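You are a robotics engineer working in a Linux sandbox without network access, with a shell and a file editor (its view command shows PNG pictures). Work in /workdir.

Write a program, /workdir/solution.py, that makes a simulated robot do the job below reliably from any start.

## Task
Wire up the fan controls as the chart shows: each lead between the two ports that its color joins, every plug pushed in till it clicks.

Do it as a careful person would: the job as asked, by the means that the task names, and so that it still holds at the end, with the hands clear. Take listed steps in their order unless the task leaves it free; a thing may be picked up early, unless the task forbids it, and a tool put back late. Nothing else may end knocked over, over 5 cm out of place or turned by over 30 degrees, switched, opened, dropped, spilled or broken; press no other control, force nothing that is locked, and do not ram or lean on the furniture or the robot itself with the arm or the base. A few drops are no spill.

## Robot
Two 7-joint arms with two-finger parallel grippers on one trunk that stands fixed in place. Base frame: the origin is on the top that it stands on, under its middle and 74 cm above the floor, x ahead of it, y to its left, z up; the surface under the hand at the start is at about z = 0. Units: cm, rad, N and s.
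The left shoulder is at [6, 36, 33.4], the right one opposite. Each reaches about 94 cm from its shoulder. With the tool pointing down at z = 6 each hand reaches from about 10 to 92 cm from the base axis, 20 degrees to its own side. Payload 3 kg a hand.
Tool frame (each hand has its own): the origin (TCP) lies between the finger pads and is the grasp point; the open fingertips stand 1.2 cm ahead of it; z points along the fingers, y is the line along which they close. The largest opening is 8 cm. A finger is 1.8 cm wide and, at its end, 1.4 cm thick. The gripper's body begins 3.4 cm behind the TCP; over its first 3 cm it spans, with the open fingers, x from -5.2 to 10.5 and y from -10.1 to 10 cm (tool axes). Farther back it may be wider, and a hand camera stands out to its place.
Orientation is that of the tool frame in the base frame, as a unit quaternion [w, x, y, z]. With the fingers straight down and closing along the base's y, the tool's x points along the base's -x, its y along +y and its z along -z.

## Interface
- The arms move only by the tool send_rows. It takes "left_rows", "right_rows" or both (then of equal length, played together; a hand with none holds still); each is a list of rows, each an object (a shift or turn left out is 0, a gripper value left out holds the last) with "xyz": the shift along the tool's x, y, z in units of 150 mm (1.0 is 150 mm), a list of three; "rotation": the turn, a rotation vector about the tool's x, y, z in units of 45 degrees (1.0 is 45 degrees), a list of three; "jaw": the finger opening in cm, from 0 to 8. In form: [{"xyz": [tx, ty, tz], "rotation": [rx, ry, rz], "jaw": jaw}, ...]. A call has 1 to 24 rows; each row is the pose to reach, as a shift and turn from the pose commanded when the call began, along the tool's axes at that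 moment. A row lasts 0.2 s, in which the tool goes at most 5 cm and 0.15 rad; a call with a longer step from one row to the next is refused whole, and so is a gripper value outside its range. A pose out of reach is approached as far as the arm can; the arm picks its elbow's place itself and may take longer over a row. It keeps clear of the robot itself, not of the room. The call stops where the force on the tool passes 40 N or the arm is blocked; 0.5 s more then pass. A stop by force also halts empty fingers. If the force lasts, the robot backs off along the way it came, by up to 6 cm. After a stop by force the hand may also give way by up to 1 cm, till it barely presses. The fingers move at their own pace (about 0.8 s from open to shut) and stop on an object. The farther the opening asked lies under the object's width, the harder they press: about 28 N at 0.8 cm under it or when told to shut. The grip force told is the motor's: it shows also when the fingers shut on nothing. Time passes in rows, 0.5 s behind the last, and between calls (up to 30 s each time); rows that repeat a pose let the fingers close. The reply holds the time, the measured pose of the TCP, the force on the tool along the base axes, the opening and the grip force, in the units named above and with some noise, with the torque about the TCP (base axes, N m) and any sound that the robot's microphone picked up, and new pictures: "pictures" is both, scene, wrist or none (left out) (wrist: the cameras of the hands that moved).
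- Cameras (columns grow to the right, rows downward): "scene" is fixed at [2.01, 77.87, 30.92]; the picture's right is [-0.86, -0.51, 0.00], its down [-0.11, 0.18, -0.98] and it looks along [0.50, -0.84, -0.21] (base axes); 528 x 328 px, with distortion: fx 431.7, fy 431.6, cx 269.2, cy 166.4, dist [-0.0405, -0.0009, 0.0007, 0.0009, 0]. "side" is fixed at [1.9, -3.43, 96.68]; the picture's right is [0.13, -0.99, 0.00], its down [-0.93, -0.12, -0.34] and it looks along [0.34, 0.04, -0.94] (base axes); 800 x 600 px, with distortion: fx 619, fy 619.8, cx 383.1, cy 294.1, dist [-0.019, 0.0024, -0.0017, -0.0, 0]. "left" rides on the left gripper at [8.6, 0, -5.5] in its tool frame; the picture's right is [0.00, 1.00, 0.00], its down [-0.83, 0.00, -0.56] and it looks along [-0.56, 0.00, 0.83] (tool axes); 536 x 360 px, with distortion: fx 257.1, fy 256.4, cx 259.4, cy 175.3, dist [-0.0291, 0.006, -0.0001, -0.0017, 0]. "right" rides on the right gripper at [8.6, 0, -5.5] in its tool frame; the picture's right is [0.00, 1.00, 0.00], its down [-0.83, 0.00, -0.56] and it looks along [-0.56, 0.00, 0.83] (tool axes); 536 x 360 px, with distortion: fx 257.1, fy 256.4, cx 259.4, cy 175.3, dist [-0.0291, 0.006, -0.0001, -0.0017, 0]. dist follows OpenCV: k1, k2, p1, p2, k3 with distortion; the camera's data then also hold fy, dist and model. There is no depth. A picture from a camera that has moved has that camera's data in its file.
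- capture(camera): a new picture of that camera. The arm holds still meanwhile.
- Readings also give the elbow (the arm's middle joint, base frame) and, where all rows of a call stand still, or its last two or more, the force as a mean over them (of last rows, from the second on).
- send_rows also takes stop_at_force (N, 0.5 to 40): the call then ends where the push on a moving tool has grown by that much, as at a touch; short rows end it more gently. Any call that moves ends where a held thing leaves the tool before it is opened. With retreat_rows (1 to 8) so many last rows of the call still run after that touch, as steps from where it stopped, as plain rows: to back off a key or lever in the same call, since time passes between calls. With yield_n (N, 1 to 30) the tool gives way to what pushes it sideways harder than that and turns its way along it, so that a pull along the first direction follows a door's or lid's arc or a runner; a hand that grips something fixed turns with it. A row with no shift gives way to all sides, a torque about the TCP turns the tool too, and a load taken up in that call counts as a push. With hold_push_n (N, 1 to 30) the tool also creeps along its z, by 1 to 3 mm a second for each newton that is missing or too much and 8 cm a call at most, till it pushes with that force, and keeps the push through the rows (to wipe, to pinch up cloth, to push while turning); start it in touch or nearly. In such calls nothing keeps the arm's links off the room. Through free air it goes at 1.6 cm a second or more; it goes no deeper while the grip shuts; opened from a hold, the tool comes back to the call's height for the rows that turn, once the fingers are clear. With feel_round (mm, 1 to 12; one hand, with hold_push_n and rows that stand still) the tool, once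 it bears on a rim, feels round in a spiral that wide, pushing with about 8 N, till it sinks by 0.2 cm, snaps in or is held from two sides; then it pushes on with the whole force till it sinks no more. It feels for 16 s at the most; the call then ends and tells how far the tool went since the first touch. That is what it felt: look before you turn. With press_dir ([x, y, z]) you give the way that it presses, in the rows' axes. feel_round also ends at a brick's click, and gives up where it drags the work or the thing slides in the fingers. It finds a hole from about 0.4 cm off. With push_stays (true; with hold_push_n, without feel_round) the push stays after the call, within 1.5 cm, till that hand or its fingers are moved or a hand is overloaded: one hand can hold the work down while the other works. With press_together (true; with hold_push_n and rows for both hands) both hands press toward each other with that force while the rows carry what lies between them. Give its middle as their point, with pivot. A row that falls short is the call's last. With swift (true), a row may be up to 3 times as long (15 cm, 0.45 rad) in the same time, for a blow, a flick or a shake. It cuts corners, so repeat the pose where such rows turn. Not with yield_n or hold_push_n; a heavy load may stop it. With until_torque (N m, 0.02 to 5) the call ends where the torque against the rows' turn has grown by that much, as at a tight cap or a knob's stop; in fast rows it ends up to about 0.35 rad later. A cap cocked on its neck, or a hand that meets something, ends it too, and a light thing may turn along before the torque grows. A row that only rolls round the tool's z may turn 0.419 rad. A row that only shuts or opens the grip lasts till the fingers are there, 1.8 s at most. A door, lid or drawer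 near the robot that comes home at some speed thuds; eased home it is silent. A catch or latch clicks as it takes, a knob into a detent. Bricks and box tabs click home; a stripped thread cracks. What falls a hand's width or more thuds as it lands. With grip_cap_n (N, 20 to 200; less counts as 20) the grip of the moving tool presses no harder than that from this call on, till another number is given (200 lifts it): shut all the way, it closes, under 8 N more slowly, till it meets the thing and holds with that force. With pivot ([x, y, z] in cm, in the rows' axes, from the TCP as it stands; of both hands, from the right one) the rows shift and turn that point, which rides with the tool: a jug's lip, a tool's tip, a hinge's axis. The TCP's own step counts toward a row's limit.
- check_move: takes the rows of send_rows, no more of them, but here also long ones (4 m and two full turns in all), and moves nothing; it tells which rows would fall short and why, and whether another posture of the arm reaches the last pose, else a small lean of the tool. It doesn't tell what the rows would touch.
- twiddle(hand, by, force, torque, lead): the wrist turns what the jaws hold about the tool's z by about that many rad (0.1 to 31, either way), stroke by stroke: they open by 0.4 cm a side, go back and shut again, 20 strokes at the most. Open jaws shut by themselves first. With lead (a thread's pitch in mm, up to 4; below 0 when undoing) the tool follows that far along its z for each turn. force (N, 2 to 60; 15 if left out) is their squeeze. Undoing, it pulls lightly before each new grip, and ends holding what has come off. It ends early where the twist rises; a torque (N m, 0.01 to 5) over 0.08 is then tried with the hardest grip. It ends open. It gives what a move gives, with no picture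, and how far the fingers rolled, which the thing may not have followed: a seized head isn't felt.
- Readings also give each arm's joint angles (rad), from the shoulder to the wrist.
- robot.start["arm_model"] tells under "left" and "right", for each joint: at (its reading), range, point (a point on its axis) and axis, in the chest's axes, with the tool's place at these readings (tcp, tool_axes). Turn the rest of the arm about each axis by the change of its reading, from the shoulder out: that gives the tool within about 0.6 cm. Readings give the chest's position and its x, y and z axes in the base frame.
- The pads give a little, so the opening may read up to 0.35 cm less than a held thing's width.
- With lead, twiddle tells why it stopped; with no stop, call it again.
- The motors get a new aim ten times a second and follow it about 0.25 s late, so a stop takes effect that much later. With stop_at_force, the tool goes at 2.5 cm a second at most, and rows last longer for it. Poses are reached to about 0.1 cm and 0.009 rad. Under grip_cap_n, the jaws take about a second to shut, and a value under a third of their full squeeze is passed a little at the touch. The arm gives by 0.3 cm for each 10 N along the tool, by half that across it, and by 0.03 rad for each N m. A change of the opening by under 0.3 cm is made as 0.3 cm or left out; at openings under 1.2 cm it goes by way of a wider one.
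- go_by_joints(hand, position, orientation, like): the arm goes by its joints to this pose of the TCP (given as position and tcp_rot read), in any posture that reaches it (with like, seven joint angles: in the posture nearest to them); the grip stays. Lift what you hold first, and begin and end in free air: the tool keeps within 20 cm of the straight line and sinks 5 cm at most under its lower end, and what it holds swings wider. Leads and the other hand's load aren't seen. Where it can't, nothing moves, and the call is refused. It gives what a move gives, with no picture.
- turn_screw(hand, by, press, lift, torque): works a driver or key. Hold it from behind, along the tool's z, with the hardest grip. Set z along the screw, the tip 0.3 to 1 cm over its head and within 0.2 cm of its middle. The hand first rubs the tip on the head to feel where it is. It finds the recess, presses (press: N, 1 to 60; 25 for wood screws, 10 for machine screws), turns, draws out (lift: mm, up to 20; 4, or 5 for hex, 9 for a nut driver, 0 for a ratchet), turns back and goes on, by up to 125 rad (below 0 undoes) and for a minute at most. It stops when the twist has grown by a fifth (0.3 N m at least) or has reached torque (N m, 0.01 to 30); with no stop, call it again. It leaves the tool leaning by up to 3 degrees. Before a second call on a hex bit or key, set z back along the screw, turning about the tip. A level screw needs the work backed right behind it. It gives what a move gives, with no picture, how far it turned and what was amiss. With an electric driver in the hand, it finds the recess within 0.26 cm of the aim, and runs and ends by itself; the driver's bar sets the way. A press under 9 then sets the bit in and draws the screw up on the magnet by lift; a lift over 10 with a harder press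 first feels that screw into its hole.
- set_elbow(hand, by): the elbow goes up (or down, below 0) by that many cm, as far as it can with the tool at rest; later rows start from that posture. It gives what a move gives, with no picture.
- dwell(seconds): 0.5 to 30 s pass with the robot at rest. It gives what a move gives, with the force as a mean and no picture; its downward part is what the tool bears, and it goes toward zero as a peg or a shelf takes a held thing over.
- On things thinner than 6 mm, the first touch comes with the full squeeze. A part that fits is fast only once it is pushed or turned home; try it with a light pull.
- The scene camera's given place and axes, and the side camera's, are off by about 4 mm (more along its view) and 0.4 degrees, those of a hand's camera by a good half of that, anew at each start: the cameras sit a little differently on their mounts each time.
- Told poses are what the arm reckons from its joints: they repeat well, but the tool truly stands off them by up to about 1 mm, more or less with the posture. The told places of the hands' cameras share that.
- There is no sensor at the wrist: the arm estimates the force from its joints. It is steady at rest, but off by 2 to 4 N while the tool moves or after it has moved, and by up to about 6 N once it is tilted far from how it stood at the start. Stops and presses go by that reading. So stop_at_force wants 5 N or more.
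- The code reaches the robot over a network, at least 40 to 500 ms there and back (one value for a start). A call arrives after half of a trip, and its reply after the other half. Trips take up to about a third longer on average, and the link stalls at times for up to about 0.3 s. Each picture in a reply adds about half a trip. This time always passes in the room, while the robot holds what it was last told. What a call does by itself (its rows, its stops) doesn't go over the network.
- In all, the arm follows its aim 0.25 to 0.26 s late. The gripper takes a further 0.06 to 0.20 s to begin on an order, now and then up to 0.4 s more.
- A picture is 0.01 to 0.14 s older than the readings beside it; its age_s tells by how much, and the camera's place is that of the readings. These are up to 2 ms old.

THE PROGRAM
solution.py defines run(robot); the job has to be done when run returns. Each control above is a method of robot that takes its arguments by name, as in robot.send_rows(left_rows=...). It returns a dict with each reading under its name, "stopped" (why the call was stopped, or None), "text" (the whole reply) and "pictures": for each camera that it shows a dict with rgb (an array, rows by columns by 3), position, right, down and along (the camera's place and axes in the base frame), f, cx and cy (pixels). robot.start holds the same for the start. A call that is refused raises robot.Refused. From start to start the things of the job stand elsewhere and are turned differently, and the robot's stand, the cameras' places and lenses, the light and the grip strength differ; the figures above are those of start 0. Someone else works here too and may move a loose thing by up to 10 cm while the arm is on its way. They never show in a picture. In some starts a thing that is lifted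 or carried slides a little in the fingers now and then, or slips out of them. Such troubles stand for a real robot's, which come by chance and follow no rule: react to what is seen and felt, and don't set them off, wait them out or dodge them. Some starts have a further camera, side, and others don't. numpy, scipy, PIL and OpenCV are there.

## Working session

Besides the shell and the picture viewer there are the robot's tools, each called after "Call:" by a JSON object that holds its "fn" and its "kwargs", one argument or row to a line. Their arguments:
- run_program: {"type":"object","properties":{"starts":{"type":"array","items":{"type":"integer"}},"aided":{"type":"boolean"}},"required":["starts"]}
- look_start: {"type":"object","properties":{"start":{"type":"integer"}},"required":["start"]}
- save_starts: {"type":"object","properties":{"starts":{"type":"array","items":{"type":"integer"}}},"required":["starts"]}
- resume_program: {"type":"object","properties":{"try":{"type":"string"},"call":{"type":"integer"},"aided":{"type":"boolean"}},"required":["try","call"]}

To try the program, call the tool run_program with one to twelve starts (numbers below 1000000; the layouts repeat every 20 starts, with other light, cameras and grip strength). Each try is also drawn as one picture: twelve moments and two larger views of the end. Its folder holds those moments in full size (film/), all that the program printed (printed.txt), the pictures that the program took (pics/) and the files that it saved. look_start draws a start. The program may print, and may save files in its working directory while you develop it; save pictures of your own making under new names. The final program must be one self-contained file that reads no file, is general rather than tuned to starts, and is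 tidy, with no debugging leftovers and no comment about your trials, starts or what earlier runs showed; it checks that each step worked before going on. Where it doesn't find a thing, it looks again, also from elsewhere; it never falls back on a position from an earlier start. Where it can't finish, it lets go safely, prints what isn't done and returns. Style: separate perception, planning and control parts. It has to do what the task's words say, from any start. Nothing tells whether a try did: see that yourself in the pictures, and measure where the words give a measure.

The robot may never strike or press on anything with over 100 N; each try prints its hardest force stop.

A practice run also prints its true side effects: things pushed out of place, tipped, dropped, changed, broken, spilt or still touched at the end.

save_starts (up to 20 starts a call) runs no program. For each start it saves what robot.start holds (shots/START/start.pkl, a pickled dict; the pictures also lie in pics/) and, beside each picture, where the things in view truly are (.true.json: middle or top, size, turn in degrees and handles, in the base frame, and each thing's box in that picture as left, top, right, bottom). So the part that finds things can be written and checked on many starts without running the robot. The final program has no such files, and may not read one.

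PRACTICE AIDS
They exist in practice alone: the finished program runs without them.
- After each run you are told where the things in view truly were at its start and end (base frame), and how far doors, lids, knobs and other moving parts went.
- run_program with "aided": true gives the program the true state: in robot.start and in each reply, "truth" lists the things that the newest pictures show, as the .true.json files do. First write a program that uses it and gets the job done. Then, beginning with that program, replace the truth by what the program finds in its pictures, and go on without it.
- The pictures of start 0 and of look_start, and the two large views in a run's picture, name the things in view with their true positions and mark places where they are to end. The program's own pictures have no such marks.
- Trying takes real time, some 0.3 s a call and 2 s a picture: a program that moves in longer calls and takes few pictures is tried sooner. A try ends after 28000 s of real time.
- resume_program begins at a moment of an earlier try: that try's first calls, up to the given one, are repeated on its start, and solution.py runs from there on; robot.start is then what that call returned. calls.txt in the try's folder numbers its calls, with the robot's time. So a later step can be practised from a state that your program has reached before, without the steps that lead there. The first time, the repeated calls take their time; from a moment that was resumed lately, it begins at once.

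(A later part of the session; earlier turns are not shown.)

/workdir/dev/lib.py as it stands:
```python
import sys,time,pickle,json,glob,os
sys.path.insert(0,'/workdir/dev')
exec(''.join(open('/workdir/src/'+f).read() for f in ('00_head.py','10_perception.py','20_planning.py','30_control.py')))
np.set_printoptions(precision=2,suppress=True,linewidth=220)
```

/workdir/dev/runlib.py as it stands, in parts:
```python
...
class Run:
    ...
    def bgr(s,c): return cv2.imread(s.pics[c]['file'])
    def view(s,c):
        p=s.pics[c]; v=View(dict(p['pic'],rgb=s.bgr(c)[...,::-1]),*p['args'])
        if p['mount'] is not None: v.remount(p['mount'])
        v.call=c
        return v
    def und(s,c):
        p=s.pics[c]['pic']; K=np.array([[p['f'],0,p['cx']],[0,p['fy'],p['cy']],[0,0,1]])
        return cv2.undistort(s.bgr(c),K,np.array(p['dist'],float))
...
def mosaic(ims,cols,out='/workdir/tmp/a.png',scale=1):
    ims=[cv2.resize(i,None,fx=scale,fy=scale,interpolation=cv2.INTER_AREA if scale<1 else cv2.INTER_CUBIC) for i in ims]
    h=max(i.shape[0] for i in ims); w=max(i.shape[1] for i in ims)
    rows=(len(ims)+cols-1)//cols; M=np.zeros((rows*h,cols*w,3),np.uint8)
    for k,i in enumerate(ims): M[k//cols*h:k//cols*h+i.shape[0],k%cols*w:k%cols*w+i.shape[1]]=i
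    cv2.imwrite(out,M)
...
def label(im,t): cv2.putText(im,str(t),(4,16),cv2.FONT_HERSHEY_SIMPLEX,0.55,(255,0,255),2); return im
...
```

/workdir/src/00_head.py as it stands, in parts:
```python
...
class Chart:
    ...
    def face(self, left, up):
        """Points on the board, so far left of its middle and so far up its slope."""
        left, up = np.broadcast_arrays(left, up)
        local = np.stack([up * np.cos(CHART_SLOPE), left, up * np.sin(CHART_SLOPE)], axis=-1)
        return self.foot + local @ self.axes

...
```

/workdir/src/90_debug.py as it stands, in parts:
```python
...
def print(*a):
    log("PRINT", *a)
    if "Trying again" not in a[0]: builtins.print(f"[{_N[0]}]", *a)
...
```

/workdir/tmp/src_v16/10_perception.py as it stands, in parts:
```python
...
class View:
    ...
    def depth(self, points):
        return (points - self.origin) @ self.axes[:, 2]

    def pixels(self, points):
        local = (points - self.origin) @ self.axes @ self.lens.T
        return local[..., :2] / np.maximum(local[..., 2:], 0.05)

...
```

Call:
{"fn": "run_program", "kwargs": {
  "starts": [0,1,2,3,4,7,10,11,19,14],
  "aided": true
}}

```text
start 0: the program ran to its end; ended at 2916 s after 1092 calls; force stops 0; side effects: none; picture: runs/017_start0/film.png
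truly, at the start (base frame, cm): blue lead middle [34.1, 5.0, 0.3]; blue plug middle [35.3, 23.1, 0.6], turned 176.0 degrees; blue plug middle [33.0, -13.2, 0.6], turned -3.0 degrees; green lead middle [38.2, -1.2, 0.3]; green plug middle [37.4, 17.0, 0.6], turned -178.0 degrees; green plug middle [39.0, -19.4, 0.6], turned 3.0 degrees; red lead middle [43.5, 7.7, 0.3]; red plug middle [45.1, 25.8, 0.6], turned 174.0 degrees; red plug middle [42.0, -10.5, 0.6], turned -4.0 degrees; yellow lead middle [44.5, 0.3, 0.3]; yellow plug middle [45.1, 18.4, 0.6], turned 177.0 degrees; yellow plug middle [44.1, -17.9, 0.6], turned -1.0 degrees; black lead middle [53.2, 0.5, 0.4]; black plug middle [48.8, 17.9, 0.6], turned -169.0 degrees; black plug middle [57.7, -16.8, 0.7], turned 1.0 degrees; wiring chart middle [63.4, 10.7, 13.3], turned -92.0 degrees
truly, at the end (base frame, cm): blue lead middle [21.3, 3.4, 11.8]; blue plug middle [26.0, 7.5, 4.7], turned 176.0 degrees; blue plug middle [26.0, -0.5, 4.7], turned -36.0 degrees; green lead middle [35.0, 15.4, 0.4]; green plug middle [38.6, 33.2, 0.7], turned -11.0 degrees; green plug middle [30.4, -2.0, 0.7], turned 171.0 degrees; red lead middle [22.0, 23.9, 12.7]; red plug middle [25.9, 26.6, 4.8], turned -151.0 degrees; red plug middle [26.0, 17.5, 4.7], turned -20.0 degrees; yellow lead middle [34.0, -3.2, 0.3]; yellow plug middle [34.4, 14.9, 0.7], turned -10.0 degrees; yellow plug middle [36.0, -21.3, 0.6], turned -165.0 degrees; black lead middle [17.1, 45.6, 0.5]; black plug middle [30.8, 35.7, 0.7], turned -113.0 degrees; black plug middle [5.2, 50.4, 1.7], turned 107.0 degrees
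[1092] Not plugged in: wall FAN, receiver FAN IN, receiver LIGHT OUT, receiver FAN OUT, motor POWER, lamp POWER
real 3332 s, cpu 607 s

start 1: the program ran to its end; ended at 2525 s after 1097 calls; force stops 5, the hardest at 73 N; side effects: none; picture: runs/017_start1/film.png
truly, at the start (base frame, cm): blue lead middle [40.0, -6.1, 0.3]; blue plug middle [34.6, 11.1, 0.6], turned -168.0 degrees; blue plug middle [46.2, -23.1, 0.6], turned 18.0 degrees; green lead middle [36.8, 8.8, 0.3]; green plug middle [34.6, 26.9, 0.6], turned -173.0 degrees; green plug middle [39.2, -9.2, 0.7], turned -3.0 degrees; red lead middle [41.2, -0.4, 0.4]; red plug middle [42.5, 17.7, 0.6], turned 176.0 degrees; red plug middle [40.6, -18.6, 0.6], turned -4.0 degrees; yellow lead middle [42.4, 5.7, 0.4]; yellow plug middle [39.9, 23.6, 0.6], turned -178.0 degrees; yellow plug middle [44.9, -12.2, 0.6], turned 4.0 degrees; black lead middle [52.4, -9.7, 0.4]; black plug middle [49.0, 8.1, 0.7], turned 10.0 degrees; black plug middle [55.3, -27.4, 0.6], turned -177.0 degrees; wiring chart middle [62.3, 4.7, 13.3], turned -88.0 degrees
truly, at the end (base frame, cm): blue lead middle [21.8, 5.0, 12.6]; blue plug middle [26.0, 7.5, 4.7], turned -149.0 degrees; blue plug middle [26.0, -0.5, 4.7], turned -21.0 degrees; green lead middle [27.6, 38.6, 0.4]; green plug middle [33.9, 52.0, 0.7], turned -68.0 degrees; green plug middle [32.3, 22.3, 0.7], turned -162.0 degrees; red lead middle [19.8, 22.3, 4.4]; red plug middle [25.9, 17.5, 4.8], turned 133.0 degrees; red plug middle [25.9, 26.5, 4.8], turned 51.0 degrees; yellow lead middle [29.6, 36.7, 0.3]; yellow plug middle [31.8, 52.2, 0.8], turned 126.0 degrees; yellow plug middle [34.3, 19.5, 0.7], turned 19.0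 degrees; black lead middle [23.9, 48.6, 0.9]; black plug middle [32.3, 55.1, 0.7], turned 52.0 degrees; black plug middle [25.1, 36.7, 1.6], turned -94.0 degrees
[1097] Not plugged in: wall FAN, receiver FAN IN, receiver LIGHT OUT, receiver FAN OUT, motor POWER, lamp POWER
real 3080 s, cpu 550 s

start 2: the program ran to its end; ended at 1009 s after 377 calls; force stops 0; side effects: none; picture: runs/017_start2/film.png
truly, at the start (base frame, cm): blue lead middle [34.3, -2.7, 0.3]; blue plug middle [34.7, 15.5, 0.6], turned 178.0 degrees; blue plug middle [34.1, -20.9, 0.6], turned 0.0 degrees; green lead middle [38.8, -4.5, 0.3]; green plug middle [39.3, 13.7, 0.6], turned 178.0 degrees; green plug middle [38.3, -22.7, 0.6], turned -1.0 degrees; red lead middle [42.5, -4.0, 0.3]; red plug middle [42.6, 14.2, 0.6], turned 179.0 degrees; red plug middle [42.6, -22.2, 0.6], turned 1.0 degrees; yellow lead middle [45.0, 2.6, 0.3]; yellow plug middle [45.4, 20.7, 0.6], turned 178.0 degrees; yellow plug middle [44.7, -15.6, 0.6], turned 0.0 degrees; black lead middle [52.1, -6.5, 0.4]; black plug middle [48.4, 11.2, 0.7], turned 12.0 degrees; black plug middle [55.3, -24.2, 0.6], turned -176.0 degrees; wiring chart middle [63.1, 4.2, 13.3], turned -91.0 degrees
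truly, at the end (base frame, cm): blue lead middle [22.4, -2.4, 13.0]; blue plug middle [26.0, 2.5, 4.8], turned -157.0 degrees; blue plug middle [26.0, -5.5, 4.7], turned -27.0 degrees; green lead middle [37.2, -6.2, 0.3]; green plug middle [36.4, 11.8, 0.7], turned -168.0 degrees; green plug middle [32.8, -23.5, 0.7], turned -17.0 degrees; red lead middle [21.9, 16.3, 12.6]; red plug middle [26.0, 12.5, 4.7], turned 147.0 degrees; red plug middle [26.0, 21.5, 4.7], turned 39.0 degrees; yellow lead middle [39.8, 3.0, 0.4]; yellow plug middle [39.1, 21.1, 0.6], turned 5.0 degrees; yellow plug middle [38.0, -15.1, 0.7], turned 174.0 degrees; black lead middle [41.9, -2.3, 0.6]; black plug middle [48.1, 14.1, 0.7], turned -24.0 degrees; black plug middle [35.1, -16.1, 0.9], turned 164.0 degrees
[377] Not plugged in: wall FAN, receiver FAN IN, receiver LIGHT OUT, receiver FAN OUT, motor POWER, lamp POWER
real 1222 s, cpu 195 s

start 3: the program ran to its end; ended at 3053 s after 1197 calls; force stops 0; side effects: none; picture: runs/017_start3/film.png
truly, at the start (base frame, cm): blue lead middle [33.1, 0.7, 0.3]; blue plug middle [34.3, 18.9, 0.7], turned 171.0 degrees; blue plug middle [31.9, -17.4, 0.7], turned 88.0 degrees; green lead middle [39.6, 9.3, 0.4]; green plug middle [40.2, 26.9, 0.6], turned 168.0 degrees; green plug middle [46.3, -6.9, 0.7], turned 32.0 degrees; red lead middle [42.0, 2.5, 0.3]; red plug middle [42.9, 20.7, 0.6], turned 176.0 degrees; red plug middle [41.1, -15.6, 0.6], turned -2.0 degrees; yellow lead middle [48.1, -7.4, 0.3]; yellow plug middle [44.1, 10.3, 0.6], turned -168.0 degrees; yellow plug middle [52.3, -25.0, 0.6], turned 13.0 degrees; black lead middle [48.5, -10.7, 0.4]; black plug middle [49.1, 7.4, 0.6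], turned 178.0 degrees; black plug middle [48.3, -28.9, 0.6], turned 0.0 degrees; wiring chart middle [62.1, 8.1, 13.3], turned -90.0 degrees
truly, at the end (base frame, cm): blue lead middle [20.2, 3.7, 9.8]; blue plug middle [26.0, 7.5, 4.7], turned -176.0 degrees; blue plug middle [26.0, -0.5, 4.7], turned -39.0 degrees; green lead middle [31.0, -18.0, 6.0]; green plug middle [26.0, -10.5, 4.7], turned 72.0 degrees; green plug middle [38.8, -26.5, 4.7], turned 137.0 degrees; red lead middle [20.6, 21.5, 9.7]; red plug middle [26.0, 26.5, 4.7], turned -149.0 degrees; red plug middle [25.9, 17.5, 4.7], turned -16.0 degrees; yellow lead middle [26.0, -20.1, 5.4]; yellow plug middle [26.0, -24.5, 4.7], turned -31.0 degrees; yellow plug middle [26.0, -15.5, 4.7], turned 8.0 degrees; black lead middle [20.9, 2.8, 10.3]; black plug middle [26.0, -5.5, 4.7], turned 166.0 degrees; black plug middle [25.9, 12.5, 4.8], turned 93.0 degrees
[1197] All five leads are plugged in.
real 4130 s, cpu 326 s

start 4: the program ran to its end; ended at 2251 s after 893 calls; force stops 0; side effects: none; picture: runs/017_start4/film.png
truly, at the start (base frame, cm): blue lead middle [33.4, 1.0, 0.3]; blue plug middle [32.6, 19.1, 0.6], turned -178.0 degrees; blue plug middle [34.3, -17.2, 0.6], turned 3.0 degrees; green lead middle [37.4, -0.9, 0.3]; green plug middle [38.0, 17.3, 0.7], turned -175.0 degrees; green plug middle [37.2, -19.0, 0.6], turned -1.0 degrees; red lead middle [38.7, 6.5, 0.3]; red plug middle [36.8, 24.5, 0.6], turned -175.0 degrees; red plug middle [40.9, -11.6, 0.6], turned 7.0 degrees; yellow lead middle [46.5, -8.5, 0.3]; yellow plug middle [46.0, 9.7, 0.6], turned -179.0 degrees; yellow plug middle [47.3, -26.6, 0.6], turned 3.0 degrees; black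 lead middle [48.5, 6.5, 0.3]; black plug middle [48.8, 24.7, 0.6], turned 179.0 degrees; black plug middle [48.3, -11.7, 0.6], turned 0.0 degrees; wiring chart middle [62.9, 6.8, 13.3], turned -93.0 degrees
truly, at the end (base frame, cm): blue lead middle [22.1, 2.1, 12.9]; blue plug middle [26.0, 7.5, 4.7], turned -159.0 degrees; blue plug middle [26.0, -0.5, 4.7], turned -22.0 degrees; green lead middle [31.8, -17.1, 7.0]; green plug middle [38.8, -26.5, 4.8], turned 61.0 degrees; green plug middle [26.0, -10.5, 4.7], turned -149.0 degrees; red lead middle [21.2, 23.2, 11.6]; red plug middle [26.0, 26.5, 4.7], turned -162.0 degrees; red plug middle [26.0, 17.5, 4.8], turned 3.0 degrees; yellow lead middle [20.6, -21.4, 7.5]; yellow plug middle [26.0, -24.5, 4.7], turned -70.0 degrees; yellow plug middle [26.0, -15.5, 4.7], turned 35.0 degrees; black lead middle [38.3, -8.0, 6.7]; black plug middle [51.5, -4.6, 0.7], turned -8.0 degrees; black plug middle [26.1, -5.6, 4.8], turned -41.0 degrees
[893] Not plugged in: wall FAN, receiver FAN IN
real 3016 s, cpu 224 s

start 7: the program ran to its end; ended at 1855 s after 749 calls; force stops 0; side effects: none; picture: runs/017_start7/film.png
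truly, at the start (base frame, cm): blue lead middle [35.0, 7.1, 0.3]; blue plug middle [33.6, 25.2, 0.6], turned -176.0 degrees; blue plug middle [36.4, -11.0, 0.6], turned 5.0 degrees; green lead middle [43.9, -6.4, 0.4]; green plug middle [39.0, 11.1, 0.6], turned 15.0 degrees; green plug middle [48.3, -24.0, 0.6], turned -169.0 degrees; red lead middle [41.8, 8.2, 0.4]; red plug middle [40.4, 26.2, 0.6], turned -176.0 degrees; red plug middle [43.0, -9.9, 0.7], turned -13.0 degrees; yellow lead middle [44.4, -6.5, 0.3]; yellow plug middle [44.2, 11.7, 0.6], turned 180.0 degrees; yellow plug middle [44.8, -24.7, 0.6], turned 1.0 degrees; black lead middle [49.7, 3.2, 0.3]; black plug middle [47.6, 21.3, 0.6], turned -174.0 degrees; black plug middle [51.9, -14.8, 0.6], turned 7.0 degrees; wiring chart middle [63.7, 10.7, 13.3], turned -91.0 degrees
truly, at the end (base frame, cm): blue lead middle [20.3, 5.1, 10.2]; blue plug middle [26.0, 7.5, 4.7], turned -156.0 degrees; blue plug middle [26.0, -0.5, 4.8], turned -11.0 degrees; green lead middle [29.4, -18.9, 6.9]; green plug middle [38.7, -26.5, 4.8], turned -137.0 degrees; green plug middle [26.0, -10.5, 4.8], turned -36.0 degrees; red lead middle [21.0, 23.1, 11.4]; red plug middle [26.0, 26.5, 4.7], turned -162.0 degrees; red plug middle [26.0, 17.5, 4.7], turned 7.0 degrees; yellow lead middle [23.9, -21.1, 4.7]; yellow plug middle [26.0, -24.5, 4.8], turned -150.0 degrees; yellow plug middle [26.1, -15.5, 4.7], turned 141.0 degrees; black lead middle [21.8, 2.5, 10.7]; black plug middle [26.0, 12.5, 4.7], turned -134.0 degrees; black plug middle [26.0, -5.5, 4.7], turned -42.0 degrees
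[749] All five leads are plugged in.
real 2529 s, cpu 174 s

start 10: the program ran to its end; ended at 1529 s after 625 calls; force stops 0; side effects: none; picture: runs/017_start10/film.png
truly, at the start (base frame, cm): blue lead middle [32.4, -4.4, 0.3]; blue plug middle [33.2, 13.8, 0.6], turned 177.0 degrees; blue plug middle [31.8, -22.5, 0.6], turned -2.0 degrees; green lead middle [38.6, 0.1, 0.3]; green plug middle [38.1, 18.3, 0.6], turned -179.0 degrees; green plug middle [39.3, -18.1, 0.6], turned 2.0 degrees; red lead middle [42.5, -4.0, 0.3]; red plug middle [42.6, 14.2, 0.6], turned 179.0 degrees; red plug middle [42.6, -22.2, 0.6], turned 1.0 degrees; yellow lead middle [50.1, -15.3, 0.4]; yellow plug middle [45.0, 1.9, 0.6], turned -174.0 degrees; yellow plug middle [54.9, -32.5, 0.6], turned 4.0 degrees; black lead middle [51.5, -5.8, 0.3]; black plug middle [50.8, 12.0, 0.6], turned -164.0 degrees; black plug middle [46.7, -23.0, 0.6], turned -16.0 degrees; wiring chart middle [64.0, -3.8, 13.3], turned -90.0 degrees
truly, at the end (base frame, cm): blue lead middle [20.6, -2.3, 11.2]; blue plug middle [26.0, 2.5, 4.7], turned -159.0 degrees; blue plug middle [26.0, -5.5, 4.7], turned -107.0 degrees; green lead middle [29.3, -7.1, 5.4]; green plug middle [43.0, -0.8, 0.7], turned -69.0 degrees; green plug middle [26.0, -15.5, 4.7], turned -37.0 degrees; red lead middle [21.3, 18.1, 11.8]; red plug middle [26.0, 21.5, 4.7], turned -154.0 degrees; red plug middle [26.0, 12.5, 4.7], turned 4.0 degrees; yellow lead middle [47.4, -8.8, 0.3]; yellow plug middle [52.8, 8.4, 0.7], turned 178.0 degrees; yellow plug middle [40.9, -25.7, 0.6], turned -10.0 degrees; black lead middle [22.1, -0.9, 11.7]; black plug middle [26.0, 7.5, 4.7], turned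 -141.0 degrees; black plug middle [26.0, -10.5, 4.7], turned -34.0 degrees
[625] Not plugged in: receiver FAN OUT, motor POWER, lamp POWER
real 1926 s, cpu 160 s

start 11: the program ran to its end; ended at 4327 s after 1624 calls; force stops 0; side effects: none; picture: runs/017_start11/film.png
truly, at the start (base frame, cm): blue lead middle [34.5, 3.6, 0.3]; blue plug middle [33.4, 21.8, 0.6], turned -177.0 degrees; blue plug middle [35.6, -14.5, 0.6], turned 4.0 degrees; green lead middle [38.0, 5.2, 0.3]; green plug middle [37.5, 23.4, 0.6], turned -179.0 degrees; green plug middle [38.7, -12.9, 0.6], turned 2.0 degrees; red lead middle [42.1, 4.5, 0.3]; red plug middle [41.4, 22.7, 0.6], turned -178.0 degrees; red plug middle [43.0, -13.6, 0.6], turned 3.0 degrees; yellow lead middle [49.4, -3.4, 0.4]; yellow plug middle [45.8, 12.7, 0.6], turned 164.0 degrees; yellow plug middle [60.7, -17.0, 0.8], turned 18.0 degrees; black lead middle [50.6, 3.4, 0.4]; black plug middle [49.2, 21.4, 0.6], turned 15.0 degrees; black plug middle [50.1, -14.8, 0.7], turned -174.0 degrees; wiring chart middle [63.5, 6.6, 13.3], turned -88.0 degrees
truly, at the end (base frame, cm): blue lead middle [22.3, 2.9, 13.1]; blue plug middle [26.0, 7.5, 4.7], turned -157.0 degrees; blue plug middle [26.0, -0.5, 4.8], turned -85.0 degrees; green lead middle [32.1, -1.2, 3.8]; green plug middle [46.9, 1.4, 0.6], turned -111.0 degrees; green plug middle [26.0, -10.5, 4.7], turned -29.0 degrees; red lead middle [21.4, 23.2, 11.7]; red plug middle [26.0, 26.5, 4.8], turned -166.0 degrees; red plug middle [26.0, 17.5, 4.7], turned 7.0 degrees; yellow lead middle [41.1, -1.5, 1.1]; yellow plug middle [37.6, 15.3, 0.8], turned -129.0 degrees; yellow plug middle [45.1, -17.8, 1.0],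 turned 18.0 degrees; black lead middle [33.2, 7.7, 3.8]; black plug middle [38.1, 23.3, 0.6], turned -140.0 degrees; black plug middle [26.1, -5.4, 4.9], turned -150.0 degrees
[1624] Not plugged in: wall FAN, receiver FAN IN, receiver FAN OUT, motor POWER, lamp POWER
real 5316 s, cpu 874 s

start 19: the program ran to its end; ended at 1609 s after 702 calls; force stops 0; side effects: none; picture: runs/017_start19/film.png
truly, at the start (base frame, cm): blue lead middle [33.5, -5.4, 0.3]; blue plug middle [34.2, 12.8, 0.6], turned 177.0 degrees; blue plug middle [32.8, -23.5, 0.6], turned -2.0 degrees; green lead middle [38.7, -10.0, 0.3]; green plug middle [35.3, 7.9, 0.6], turned 15.0 degrees; green plug middle [40.5, -28.0, 0.6], turned -176.0 degrees; red lead middle [43.1, -9.0, 0.5]; red plug middle [42.9, 9.2, 0.7], turned -174.0 degrees; red plug middle [42.8, -27.2, 0.6], turned 1.0 degrees; yellow lead middle [44.0, -1.9, 0.3]; yellow plug middle [39.4, 15.5, 0.6], turned -166.0 degrees; yellow plug middle [44.5, -19.4, 0.6], turned -14.0 degrees; black lead middle [48.8, -1.5, 0.3]; black plug middle [49.6, 16.6, 0.6], turned 177.0 degrees; black plug middle [48.1, -19.7, 0.6], turned -2.0 degrees; wiring chart middle [63.4, -6.4, 13.3], turned -88.0 degrees
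truly, at the end (base frame, cm): blue lead middle [21.9, -4.6, 12.7]; blue plug middle [26.0, -10.5, 4.7], turned 142.0 degrees; blue plug middle [25.9, -2.5, 4.8], turned 59.0 degrees; green lead middle [29.5, -28.6, 6.4]; green plug middle [38.8, -36.5, 4.7], turned -147.0 degrees; green plug middle [26.0, -20.5, 4.7], turned -38.0 degrees; red lead middle [21.5, 11.6, 12.2]; red plug middle [26.0, 16.5, 4.7], turned 178.0 degrees; red plug middle [26.0, 7.5, 4.7], turned -11.0 degrees; yellow lead middle [23.4, -31.4, 4.8]; yellow plug middle [26.0, -34.5, 4.7], turned -155.0 degrees; yellow plug middle [26.0, -25.5, 4.8], turned 109.0 degrees; black lead middle [22.5, -5.7, 12.2]; black plug middle [26.0, -15.5, 4.7], turned 149.0 degrees; black plug middle [26.0, 2.5, 4.7], turned 66.0 degrees
[702] All five leads are plugged in.
real 2243 s, cpu 159 s

start 14: the program ran to its end; ended at 1842 s after 720 calls; force stops 0; side effects: none; picture: runs/017_start14/film.png
truly, at the start (base frame, cm): blue lead middle [33.5, 2.7, 0.3]; blue plug middle [34.3, 20.8, 0.6], turned 177.0 degrees; blue plug middle [32.7, -15.5, 0.6], turned -2.0 degrees; green lead middle [37.5, -12.0, 2.0]; green plug middle [22.2, -4.6, 4.0], turned 79.0 degrees; green plug middle [46.2, -26.6, 0.7], turned 15.0 degrees; red lead middle [40.9, 2.8, 0.3]; red plug middle [38.8, 20.8, 0.6], turned 7.0 degrees; red plug middle [41.4, -15.3, 0.7], turned 178.0 degrees; yellow lead middle [46.2, 2.6, 0.3]; yellow plug middle [46.5, 20.8, 0.6], turned 179.0 degrees; yellow plug middle [46.0, -15.6, 0.6], turned -1.0 degrees; black lead middle [49.7, 1.0, 0.3]; black plug middle [49.8, 19.2, 0.6], turned 179.0 degrees; black plug middle [49.8, -17.2, 0.6], turned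 1.0 degrees; wiring chart middle [62.7, 7.9, 13.3], turned -88.0 degrees
truly, at the end (base frame, cm): blue lead middle [20.6, 5.9, 9.9]; blue plug middle [26.0, 7.5, 4.8], turned -161.0 degrees; blue plug middle [26.0, -0.5, 4.7], turned -20.0 degrees; green lead middle [29.5, -18.3, 6.6]; green plug middle [38.8, -26.5, 4.7], turned -172.0 degrees; green plug middle [26.0, -10.5, 4.7], turned 124.0 degrees; red lead middle [23.9, 20.2, 13.6]; red plug middle [26.0, 17.5, 4.7], turned 57.0 degrees; red plug middle [26.0, 26.5, 4.7], turned 130.0 degrees; yellow lead middle [23.7, -21.1, 4.9]; yellow plug middle [26.0, -24.5, 4.7], turned -149.0 degrees; yellow plug middle [26.1, -15.5, 4.7], turned 98.0 degrees; black lead middle [21.5, 4.0, 10.9]; black plug middle [26.0, -5.5, 4.7], turned 122.0 degrees; black plug middle [26.0, 12.6, 5.1], turned 24.0 degrees
[720] All five leads are plugged in.
real 2602 s, cpu 185 s
```

```bash
cd /workdir && python tmp/sum.py 017 0 1 2 3 4 7 10 11 19 14 | cut -c1-1250
```

```text
017_start0 |38L red(42,-10,-94)>1!|86R red(42,32,1)>0!|128R blu(35,23,87)>3!|175R blu(41,-7,-21)>4!|215R bla(58,-17,-91)>drag|233L bla(41,-11,-112)>drag|255L gre(39,-19,-85)>drag|273L gre(35,-20,-105)>push|288L gre(37,-20,-89)>push|304L bla(35,-14,-109)>drag|322L gre(36,-17,-78)>drag|340L gre(36,-20,-77)>drag|358L gre(36,-17,-77)>drag|376L gre(36,-20,-77)>drag|394L gre(36,-17,-77)>drag|412L bla(33,-12,-123)>2 stop@427 <left arm was held up: stopped in row 3 (le> thud, thud|436L gre(36,-20,-71)>drag|453L gre(34,-17,-71)>drag|470L gre(36,-20,-71)>drag|487L gre(34,-17,-71)>drag M1|518L gre(34,-20,-71)>drag|535L gre(35,-21,-70)>drag|552L gre(34,-18,-70)>drag|569R yel(43,17,65)>drag|589L gre(36,-21,-71)>push M1 M1|621L yel(38,-11,-65)>drag M1 M1|653L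 yel(34,-17,-72)>drag|670L yel(34,-19,-72)>drag|687L yel(34,-16,-71)>drag|704L yel(34,-19,-70)>drag|721L yel(34,-16,-69)>drag|738L yel(34,-19,-69)>drag|755L gre(39,-21,-67)>drag|772R gre(35,15,95)>drag|791R gre(36,24,95)>push|806R gre(39,24,83)>push|822L yel(34,-16,-69)>drag|841L yel(36,-19,-68)>drag|858L yel(36,-21,-68)>drag|875L yel(36,-18,-67)>drag|892L yel(36,-21,-68)>drag|909L yel(36,-18,-67)>drag|926L yel(36,-21,-67)>drag M1 M1|957R gre(36,24,94)>drag|977R gre(36,33,94)>push|993L yel(
017_start1 |38L red(41,-19,-93)>0!|86L red(40,10,-18)>1 <there is no room round plug>|99L red(40,10,-18)>drag|117L red(44,13,9)>1!|156L blu(46,-23,-70)>4!|201L blu(41,16,18)>3!|240R bla(55,-27,-84)>drag|255L bla(41,-19,-111)>5 <plug can't be brought to its port as it is>|275R bla(41,-20,-111)>push|293R bla(36,-17,-151)>push|309L bla(36,-14,-169)>drag|329L bla(36,-16,-153)>drag|347L bla(35,-19,-135)>5 stop@368 stop@369 <left arm was held up: stopped in row 4 (le> M2 M2|393R yel(42,24,94)>push M2 M2|425R bla(41,15,58)>drag M2 M2|457R bla(34,17,93)>drag stop@461 <right arm was held up: stopped in row 3 (r> M2 M2|484R gre(33,26,118)>push M2 M2|514R bla(34,17,93)>drag <fingers came down on something> M2 M2|543R gre(34,26,109)>drag <right arm was held up: it fell short> M2 M1|580R bla(35,5,-161)>drag HARD@581 <right arm was held up: stopped in row 13 (> M1 M1|604R bla(36,4,-164)>drag <plug is no longer where it was> M1 M1|629R yel(37,26,109)>drag|647R gre(35,34,105)>push|663R bla(36,25,32)>drag M1 M1|695L bla(37,7,-141)>drag <plug is no longer where it was> M1|723R yel(34,23,63)>drag <fingers came down on something> M2 M1|754R yel(35,23,64)>drag <fingers came down on something> M1|782L yel(35,23,61)>drag M1 M1|816 none M1|832L bla(37,7,
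017_start2 |38R blu(35,15,90)>3!|85R blu(45,-10,5)>4 <plug has turned too far in fingers>|112R blu(48,-7,9)>4!|149L red(43,-22,-89)>0!|198L red(41,7,-9)>1!|236L bla(55,-24,-84)>drag|254L bla(45,-25,-101)>drag|272L gre(38,-23,-85)>drag|290L gre(35,-26,-90)>drag|308R gre(39,12,88)>push|326R yel(45,20,83)>push|341 none|357 none|373 none
017_start3 |38L red(41,-16,-92)>1!|85R red(41,34,8)>0!|126R blu(34,19,88)>3 <fingers came down on something>|143R blu(34,19,88)>push|159R blu(40,18,66)>3!|207L blu(38,-10,-37)>4!|246R bla(48,-29,-91)>push|263R bla(57,-28,-60)>drag <plug is no longer where it was>|274R bla(57,-28,-59)>push <plug is no longer where it was>|286R bla(56,-28,-60)>push|302R bla(52,-29,-79)>drag|319L bla(44,-21,-109)>drag|339L bla(42,-18,-123)>2!|386R bla(39,-5,-27)>push|404R bla(42,2,9)>5!|442R gre(41,29,106)>6!|486L gre(26,-10,-180)>RE6 pop!|536L gre(26,-10,-180)>RE6 pop!|583L gre(26,-10,-180)>RE6 pop!|630R gre(45,3,10)>drag|650L gre(26,-10,-180)>RE6 pop!|700L yel(55,-24,-59)>drag|717L yel(47,13,58)>push|732R yel(43,15,70)>8!|778R gre(50,-4,11)>9!|815R bla(26,-5,-12)>5 stop@823 stop@824 <right arm was held up: stopped in row 1 (r>|834R yel(40,-12,37)>7!|872L bla(26,13,-180)>RE2 pop stop@888 <left arm was held up: stopped in row 12 (l>|901L bla(47,-16,-21)>2 stop@912 thud, thud <left arm was held up: stopped in row 6 (le>|921R bla(49,-8,-52)>drag|941L bla(42,-1,-57)>2 popxxxxxxx <plug didn't click>|1095L bla(48,1,-26)>5!|1137L bla(37,8,-85)>push|1153L bla(41,8,-85)>2!
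017_start4 |38R blu(32,19,94)>3!|86R blu(46,-5,6)>4!|122L red(41,-11,-83)>1!|170L red(42,32,16)>0!|209L bla(49,25,90)>push|224R bla(41,24,117)>2!|274R bla(41,-2,-3)>5!|312L gre(36,-19,-91)>6!|358L gre(26,-10,-180)>RE6 pop!|403L gre(26,-10,-180)>RE6 pop!|448L gre(26,-10,-180)>RE6 pop!|495L gre(46,1,8)>drag|514L gre(26,-10,-180)>RE6 pop!|561L yel(46,9,84)>push|576R yel(41,9,107)>8!|622R yel(41,-12,31)>7!|661L gre(50,-10,-31)>drag M1 M1|694L gre(45,-11,-60)>9!|733L bla(26,13,-180)>RE2 pop thud, thud stop@748 <left arm was held up: stopped in row 5 (le>|756R bla(36,11,126)>2 stop@770 stop@771 thud <right arm was held up: stopped in row 7 (r>|780R bla(47,3,-83)>push|795L bla(41,2,-103)>2 thud stop@808 <left arm was held up: stopped in row 11 (l>|816L bla(48,-21,21)>drag|834R bla(45,-11,68)>2 stop@847 stop@848 thud <right arm was held up: stopped in row 4 (r>|857 none|873 none|889 none
017_start7 |38L blu(36,-11,-86)>4!|85R blu(39,17,49)>3!|125L red(43,-10,-89)>1!|173L red(42,32,16)>0!|211L bla(48,21,98)>push|226R bla(42,20,115)>2!|276L bla(26,13,-180)>RE2 pop!|325L bla(44,-3,-8)>5!|361L gre(48,-24,-75)>6!|405L gre(26,-10,-180)>RE6 pop!|452L gre(26,-10,-180)>RE6 pop!|499L gre(26,-10,-180)>RE6 pop!|547L gre(26,-10,-180)>RE6 pop!|595R yel(44,11,82)>8!|641L gre(49,-5,-29)>9!|682R yel(41,-10,35)>7 <plug has turned too far in fingers>|710R yel(44,-8,12)>7!
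017_start10 |38R blu(33,14,89)>3!|85R blu(42,-13,-14)>4!|123L red(43,-22,-89)>1!|172R red(42,27,-0)>0!|212R bla(47,-23,-108)>push|227L bla(44,-22,-128)>5!|277R bla(40,6,33)>drag|298R bla(45,6,11)>2!|336L gre(39,-18,-89)>6!|382L gre(26,-15,-180)>RE6 pop!|428L gre(26,-15,-180)>RE6 pop!|476L gre(26,-15,-180)>RE6 pop!|523L gre(26,-15,-180)>RE6 pop!|570R yel(55,-31,-85)>drag|589 none|605 none|621 none
017_start11 |38R blu(33,22,94)>3!|86R blu(43,-6,-12)>4!|124L red(43,-14,-87)>1!|172L red(42,32,16)>0!|210L bla(49,22,105)>push|225R bla(41,19,135)>2!|276R bla(41,-2,-12)>5!|315L gre(38,-13,-88)>6!|361L gre(26,-10,-180)>RE6 pop!|409L gre(26,-10,-180)>RE6 pop!|457L gre(26,-10,-180)>RE6 pop!|505L gre(26,-10,-180)>RE6 pop!|554L gre(43,4,-6)>drag|572R yel(41,12,107)>8 stop@591 <right arm was held up: stopped in row 7 (r> M1 M1|618L yel(41,16,105)>push M1 M1|650L bla(26,13,-180)>RE2 pop stop@664 thud <left arm was held up: stopped in row 8 (le> M1 M1|687R bla(41,17,140)>drag M1 M1|721 none M1|737R bla(38,23,122)>2 stop@750 <right arm was held up: stopped in row 13 (> M1|768 none M1|784R bla(40,22,110)>2 stop@797 stop@798 thud <right arm was held up: stopped in row 9 (r> M2|816R bla(44,18,127)>drag M1 M1|848R bla(38,24,121)>drag M1 M1|880R bla(37,24,125)>push M1 M1|911L bla(40,23,117)>push M1 M1|943L bla(38,22,151)>2 stop@954 thud <left arm was held up: stopped in row 13 (l> M1 M1|977R bla(46,17,133)>drag M1 M1|1011R bla(38,23,131)>drag M1 M1|1043R bla(37,23,133)>push M1 M1|1072R bla(40,23,115)>drag M1 M1|1104R bla(37,24,123)>push M1 M1|1134L bla(40,23,115)>push M1 M1|1166R bla(38,22,144)>push M1 M1|1198R bla(39,23,128)>drag M1 M1|1231R 
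017_start19 |35R blu(34,13,89)>4!|83R blu(44,1,3)>3!|120R red(43,9,95)>0!|168R red(41,2,-18)>1!|206R bla(50,17,89)>drag|224R bla(45,23,89)>5!|271R bla(41,-1,22)>2!|308L gre(41,-28,-85)>6!|356L gre(26,-20,-180)>RE6 pop!|404L gre(26,-20,-180)>RE6 pop!|452L gre(26,-20,-180)>RE6 pop!|499L gre(26,-20,-180)>RE6 pop!|547L gre(45,-5,25)>drag|564R yel(39,16,106)>8!|609R gre(48,-9,-3)>9!|646 none|662R yel(41,-20,34)>7!
017_start14 |38L red(41,-15,-90)>0 thud, thud, thud stop@50 <left arm was held up: stopped in row 17 (l>|58L red(38,1,-142)>0!|105L red(42,12,14)>1!|144L blu(33,-15,-92)>4!|192L blu(43,13,-4)>3!|229L bla(50,-17,-89)>drag|247L bla(40,-17,-91)>2!|297L bla(41,-2,-19)>5!|334L gre(41,8,-21)>6!|376L gre(26,-11,-180)>RE6 pop!|424L gre(26,-10,-180)>RE6 pop!|471L gre(26,-10,-180)>RE6 pop!|519L gre(26,-10,-180)>RE6 pop!|566L yel(46,-16,-91)>push|581L yel(46,21,91)>push|596R yel(41,21,107)>8!|643R gre(42,3,-0)>9!|680R yel(41,-9,35)>7!
```

```bash
cd /workdir && grep -h "hang\|MOVE" runs/017_start19/dbg.txt | head -16 | cut -c1-200; grep -h "hang\|MOVE" runs/017_start2/dbg.txt | head -16 | cut -c1-200
```

```text
[35] MOVE cpu 9.7 right cost 2.4 blue [34.24 12.87  0.56] yaw 89 dip 4 m 0.88 -> port 4 seat end [46.82  1.59  0.65] mate [ 32.8  -23.49   0.35]
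[47]    hang [ 33.13 -13.42  42.97] [88.  0.] [([33.2, -13.1, 41.9], 72), ([32.8, -18.0, 10.6], 5)]
[50]    hang [49.97 -3.44 43.01] [-58.  -0.] [([50.2, -3.8, 41.9], 72), ([43.5, -1.1, 10.9], 11)]
[52]    hang [49.87 -3.54 33.95] [-58.  -0.] [([50.1, -3.9, 32.9], 72), ([46.4, 1.9, 2.2], 11)]
[54]    hang [36.16 -7.91 27.25] [-58.  20.] [([36.2, -7.9, 26.1], 52), ([44.5, 1.5, 1.3], 58)]
[83] MOVE cpu 10.4 right cost -4.6 blue [44.24  1.31  1.02] yaw 3 dip 19 m 0.87 -> port 3 seat end [ 25.95 -10.5    7.  ] mate None
[120] MOVE cpu 7.1 right cost 4.6 red [42.88  9.21  0.69] yaw 95 dip 1 m 0.90 -> port 0 seat end [43.85  0.5   0.65] mate [ 42.81 -27.08   0.52]
[132]    hang [ 43.07 -16.99  43.  ] [96. -0.] [([43.0, -16.7, 41.8], 72), ([43.4, -21.7, 10.5], 5)]
[134]    hang [48.1   4.82 42.87] [46.  0.] [([48.3, 5.0, 41.7], 72), ([43.5, -2.4, 10.8], 5)]
[136]    hang [48.05  4.79 33.96] [46.  0.] [([48.2, 5.0, 32.8], 72), ([43.3, 0.0, 2.2], 10)]
[138]    hang [35.44 12.11 27.15] [45. 20.] [([35.3, 12.0, 26.0], 52), ([41.6, 0.8, 1.3], 59)]
[168] MOVE cpu 4.9 right cost -5.5 red [41.42  1.8   0.67] yaw -18 dip 1 m 0.90 -> port 1 seat end [26.01 16.5   7.  ] mate None
[206] MOVE cpu 3.2 right cost 6.0 black [49.62 16.68  0.61] yaw 89 dip -8 m 0.81 -> drag [-4.65  6.  ] [88.53 15.  ] open 2.3
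[224] MOVE cpu 3.9 right cost 3.6 black [44.87 22.68  0.61] yaw 89 dip -0 m 0.82 -> port 5 seat end [43.88  0.65  0.65] mate [ 47.89 -13.39   0.49]
[236]    hang [46.93 -3.31 43.03] [89.  0.] [([46.9, -2.9, 42.0], 72), ([46.5, -8.0, 10.7], 5)]
[239]    hang [48.03 -3.71 43.  ] [-47.   0.] [([48.3, -4.0, 42.0], 72), ([42.9, -1.2, 10.7], 7)]
[38] MOVE cpu 10.1 right cost 2.6 blue [34.54 15.46  0.56] yaw 90 dip 6 m 0.87 -> port 3 seat end [46.71 -9.53  0.65] mate [ 34.02 -20.79   0.57]
[50]    hang [ 34.18 -10.67  43.02] [89.  0.] [([34.2, -10.4, 42.0], 72), ([33.9, -15.5, 10.7], 5)]
[52]    hang [49.89 -4.49 43.01] [58. -0.] [([50.0, -4.2, 42.0], 73), ([44.9, -10.4, 10.9], 1)]
[54]    hang [49.89 -4.31 34.05] [58.  0.] [([50.0, -4.0, 33.1], 72), ([46.2, -9.8, 2.3], 7)]
[56]    hang [35.82 -0.06 27.23] [59. 20.] [([35.8, -0.1, 26.2], 53), ([44.7, -9.8, 1.6], 47)]
[85] MOVE cpu 7.7 right cost -4.9 blue [44.58 -9.87  1.62] yaw 5 dip 42 m 0.76 -> port 4 seat end [25.89  2.52  7.  ] mate None
[101]    heard None stopped stopped in row 7 (right hand): the force on the tool changed by as much as was asked; the commanded pose now lies on the row's line, as far along as t
[112] MOVE cpu 10.3 right cost -6.0 blue [47.95 -7.36  0.54] yaw 9 dip 0 m 0.86 -> port 4 seat end [25.89  2.52  7.  ] mate None
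[149] MOVE cpu 9.1 left cost 2.9 red [ 42.52 -22.12   0.57] yaw -89 dip 1 m 0.91 -> port 0 seat end [43.74  5.38  0.65] mate [42.49 14.13  0.6 ]
[163]    hang [42.58  4.04 43.04] [-90.   0.] [([42.6, 8.9, 10.6], 5), ([42.6, 3.6, 41.9], 72)]
[166]    hang [47.98  9.75 43.  ] [46.  0.] [([42.3, 6.4, 10.7], 2), ([48.2, 10.0, 41.9], 72)]
[168]    hang [47.93  9.72 34.04] [46. -0.] [([43.2, 5.2, 2.2], 10), ([48.2, 10.0, 32.9], 72)]
[170]    hang [35.11 16.93 27.23] [46. 20.] [([41.5, 6.0, 1.2], 62), ([35.1, 16.9, 26.0], 52)]
[198] MOVE cpu 8.7 left cost -6.0 red [41.43  6.73  0.65] yaw -9 dip -0 m 0.90 -> port 1 seat end [26.   21.52  7.  ] mate None
[236] MOVE cpu 6.3 left cost 8.8 black [ 55.22 -24.12   0.77] yaw -84 dip 3 m 0.77 -> drag [-10.51   0.  ] [-83.97   0.  ] open 2.3
[254] MOVE cpu 7.0 left cost 8.6 black [ 44.8  -24.82   0.67] yaw -101 dip 0 m 0.75 -> drag [-8.79  9.  ] [-100.89   15.  ] open 2.3
```

```bash
cd /workdir && for s in 0 1 2 11 10; do grep -h "SURVEY" runs/017_start$s/dbg.txt | sed 's/SURVEY.*chart//; s/views.*//' | awk '{k=$0; sub(/^[^ ]* /,"",k); printf "%s ", $0}' | cut -c1-520; echo; done; cd dev; python - <<'E'
from runlib import *
ims=[]
for n,cs in ((0,(215,233,255)),(1,(240,255,275)),(2,(236,254,272))):
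    r=Run(f'017_start{n}')
    for c in cs:
        st=r.states[max(k for k in r.states if k<=c)]
        V=[r.view(c) for c in st['views']]
        k=min(range(len(V)),key=lambda i:V[i].origin[1])
        ims.append(label(r.bgr(st['views'][k])[::-1,::-1][0:330,40:500].copy(),f"{n}:{st['call']}"))
mosaic(ims,3)
E
```

```text
[38]  [53.91 11.17] -1.2  [86]  [53.85 11.01] -1.8  [128]  [53.97 11.09] -1.1  [175]  [53.97 11.09] -1.0  [215]  [53.97 11.09] -1.0  [233]  [48.88 14.66] -14.9  [255]  [45.36 12.54] -18.1  [273]  [45.3  12.46] -17.9  [288]  [45.36 12.46] -18.0  [304]  [45.36 12.54] -18.0  [322]  [44.92 12.38] -18.6  [340]  [44.92 12.3 ] -18.5  [358]  [44.92 12.38] -18.8  [376]  [44.92 12.38] -18.7  [394]  [44.92 12.38] -18.7  [412]  [44.92 12.38] -18.7  [436]  [44.92 12.38] -18.7  [453]  [44.92 12.38] -18.7  [470]  [44.92 12.38] -1

[38]  [53.21  4.25] 1.8  [86]  [52.83  4.57] 2.0  [99]  [52.89  4.57] 1.8  [117]  [52.83  4.49] 2.0  [156]  [52.83  4.57] 1.7  [201]  [52.83  4.57] 1.8  [240]  [52.77  4.57] 1.9  [255]  [52.77  4.57] 1.9  [275]  [49.96  6.45] -5.1  [293]  [48.9   6.69] -8.1  [309]  [48.96  6.69] -8.1  [329]  [48.35  6.53] -8.4  [347]  [47.29  6.07] -10.2  [379]  [42.88 10.47] -21.9  [393]  [42.64  9.66] -21.7  [411]  [43.26 10.6 ] -21.8  [425]  [43.34 10.77] -21.9  [443]  [43.37 11.17] -22.6  [457]  [43.37 11.17] -22.6  [470]  [43.

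[38]  [53.45  3.62] -0.6  [85]  [53.45  3.71] -0.7  [112]  [53.45  3.78] -0.7  [149]  [53.45  3.78] -0.7  [198]  [53.71  4.4 ] -0.8  [236]  [53.71  4.32] -0.7  [254]  [49.52  2.5 ] -8.8  [272]  [46.36  7.  ] -20.1  [290]  [46.36  7.  ] -19.9  [308]  [46.42  7.  ] -20.2  [326]  [46.1   6.84] -20.1  [341]  [46.1   6.84] -20.1  [357]  [46.33  6.92] -20.1  [373]  [46.07  6.92] -19.9  

[38]  [53.88  6.5 ] 2.8  [86]  [53.94  6.42] 2.8  [124]  [53.94  6.42] 2.6  [172]  [53.94  6.26] 2.2  [210]  [53.94  6.26] 2.3  [225]  [53.94  6.17] 2.2  [276]  [53.88  6.34] 2.6  [315]  [53.94  6.42] 2.7  [361]  [53.94  6.34] 2.5  [409]  [54.    6.25] 2.6  [457]  [53.94  6.25] 2.6  [505]  [54.    6.25] 2.6  [554]  [54.    6.25] 2.6  [572]  [54.    6.25] 2.6  [604]  [46.71  5.5 ] -19.9  [618]  [45.77  5.66] -19.0  [636]  [47.07  5.91] -19.9  [650]  [46.95  5.12] -19.7  [673]  [45.89  5.28] -16.9  [687]  [46.89  5.1

[38]  [54.47 -3.63] -0.1  [85]  [54.47 -3.63] -0.1  [123]  [54.47 -3.63] 0.0  [172]  [54.47 -3.38] -0.2  [212]  [54.47 -3.71] 0.2  [227]  [54.47 -3.63] 0.0  [277]  [54.47 -3.46] -0.2  [298]  [54.47 -3.71] 0.3  [336]  [54.47 -3.71] 0.1  [382]  [54.53 -3.55] 0.1  [428]  [54.53 -3.46] 0.1  [476]  [54.53 -3.3 ] 0.1  [523]  [54.53 -3.29] 0.3  [570]  [54.53 -3.12] 0.3  [589]  [54.47 -3.66] -0.1  [605]  [54.41 -3.91] -0.3  [621]  [54.35 -3.58] 0.5  
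```

View /workdir/tmp/a.png

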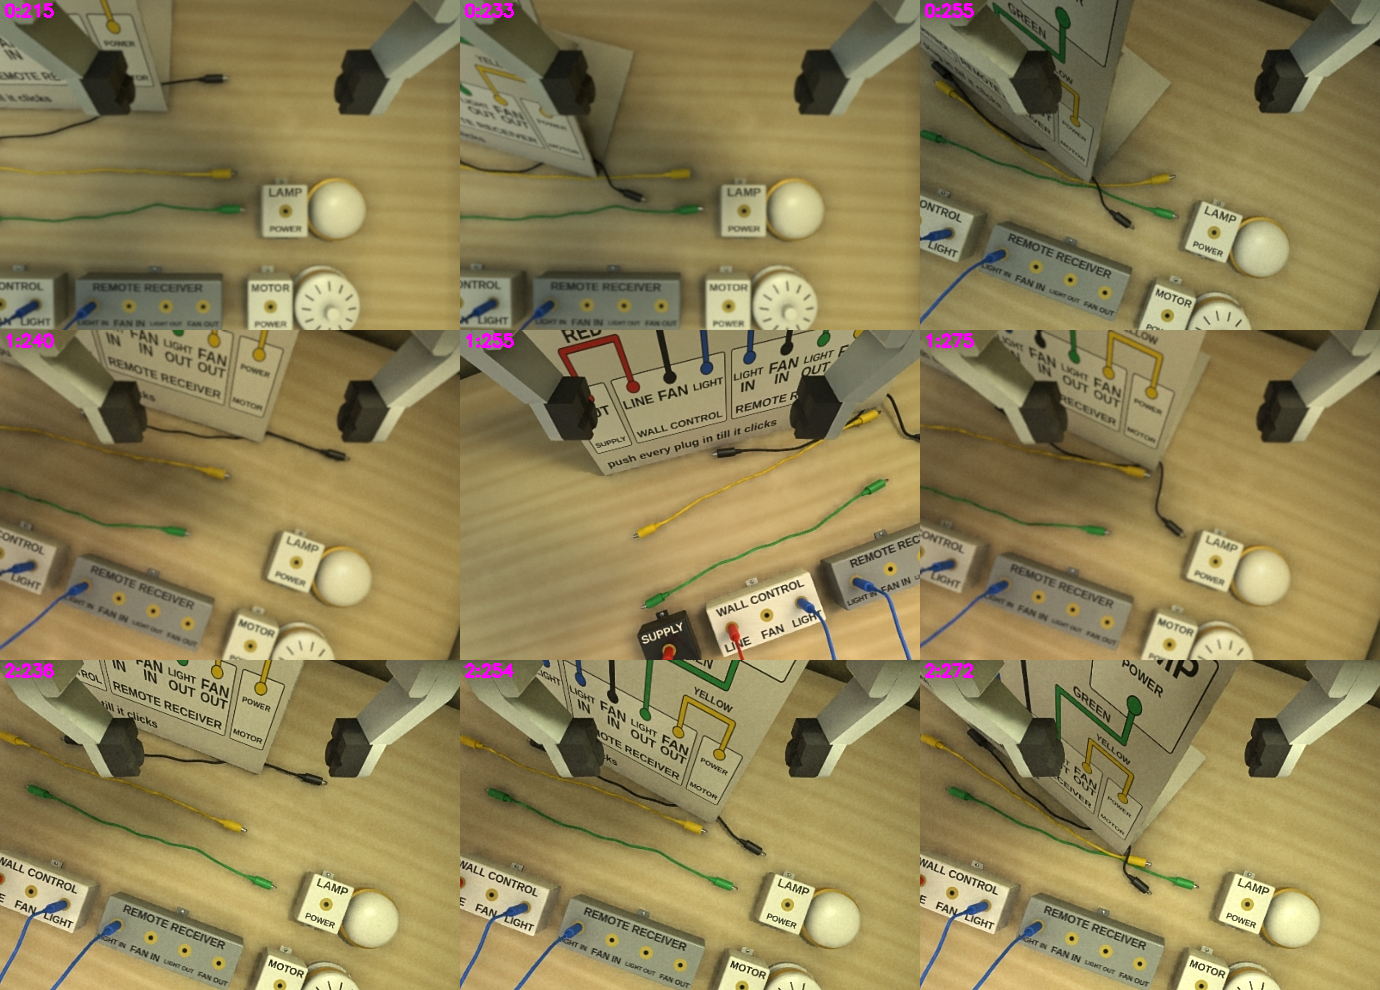

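```bash
cd /workdir/dev; python - <<'E'
from runlib import *
ims=[]
def crop(r,c,pt,half=5):
    v=r.view(c); px=v.pixels(np.array(pt,float)); s=v.focal/v.depth(np.array(pt,float)); h=int(half*s)
    im=cv2.copyMakeBorder(r.und(c),300,300,300,300,cv2.BORDER_CONSTANT)
    x,y=int(px[0])+300,int(px[1])+300
    im=im[y-h:y+h,x-h:x+h][::-1,::-1]
    im=(255*(im/255.)**0.7).astype(np.uint8)
    return label(cv2.resize(im,(340,340),interpolation=cv2.INTER_CUBIC),f'{r.dir[-7:]}:{c}')
for n,lo,hi in ((0,215,275),(1,240,350),(2,236,275),(11,560,640)):
    r=Run(f'017_start{n}'); S=sorted(r.states)
    out=[]
    for c in sorted(r.pics):
        if lo<=c<=hi:
            st=r.states[min([k for k in S if k>=c and c in r.states[k]['views']] or [max(k for k in S if k<=c)])]
            pt=Chart(*st['chart']).face(-21,0); v=r.view(c); px=v.pixels(pt)
            if 20<px[0]<516 and 20<px[1]<340 and v.clear[int(px[1]),int(px[0])]: out.append((v.depth(pt),c,pt))
    print(n,[(round(d),c) for d,c,_ in sorted(out,key=lambda e:e[0])[:8]])
    for d,c,pt in sorted(out,key=lambda e:e[0])[:3]: ims.append(crop(r,c,pt,6))
mosaic(ims,4)
E
```

```text
0 [(13, 238), (18, 275), (20, 218), (37, 229), (38, 251), (38, 269), (38, 255), (38, 273)]
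1 [(15, 280), (16, 296), (17, 260), (23, 244), (38, 289), (38, 305), (38, 325), (38, 347)]
2 [(13, 239), (16, 257), (38, 272), (38, 268), (38, 254), (38, 236), (39, 270), (40, 252)]
11 [(31, 608), (34, 616), (37, 612), (37, 604), (37, 600), (37, 618), (38, 568), (38, 614)]
```

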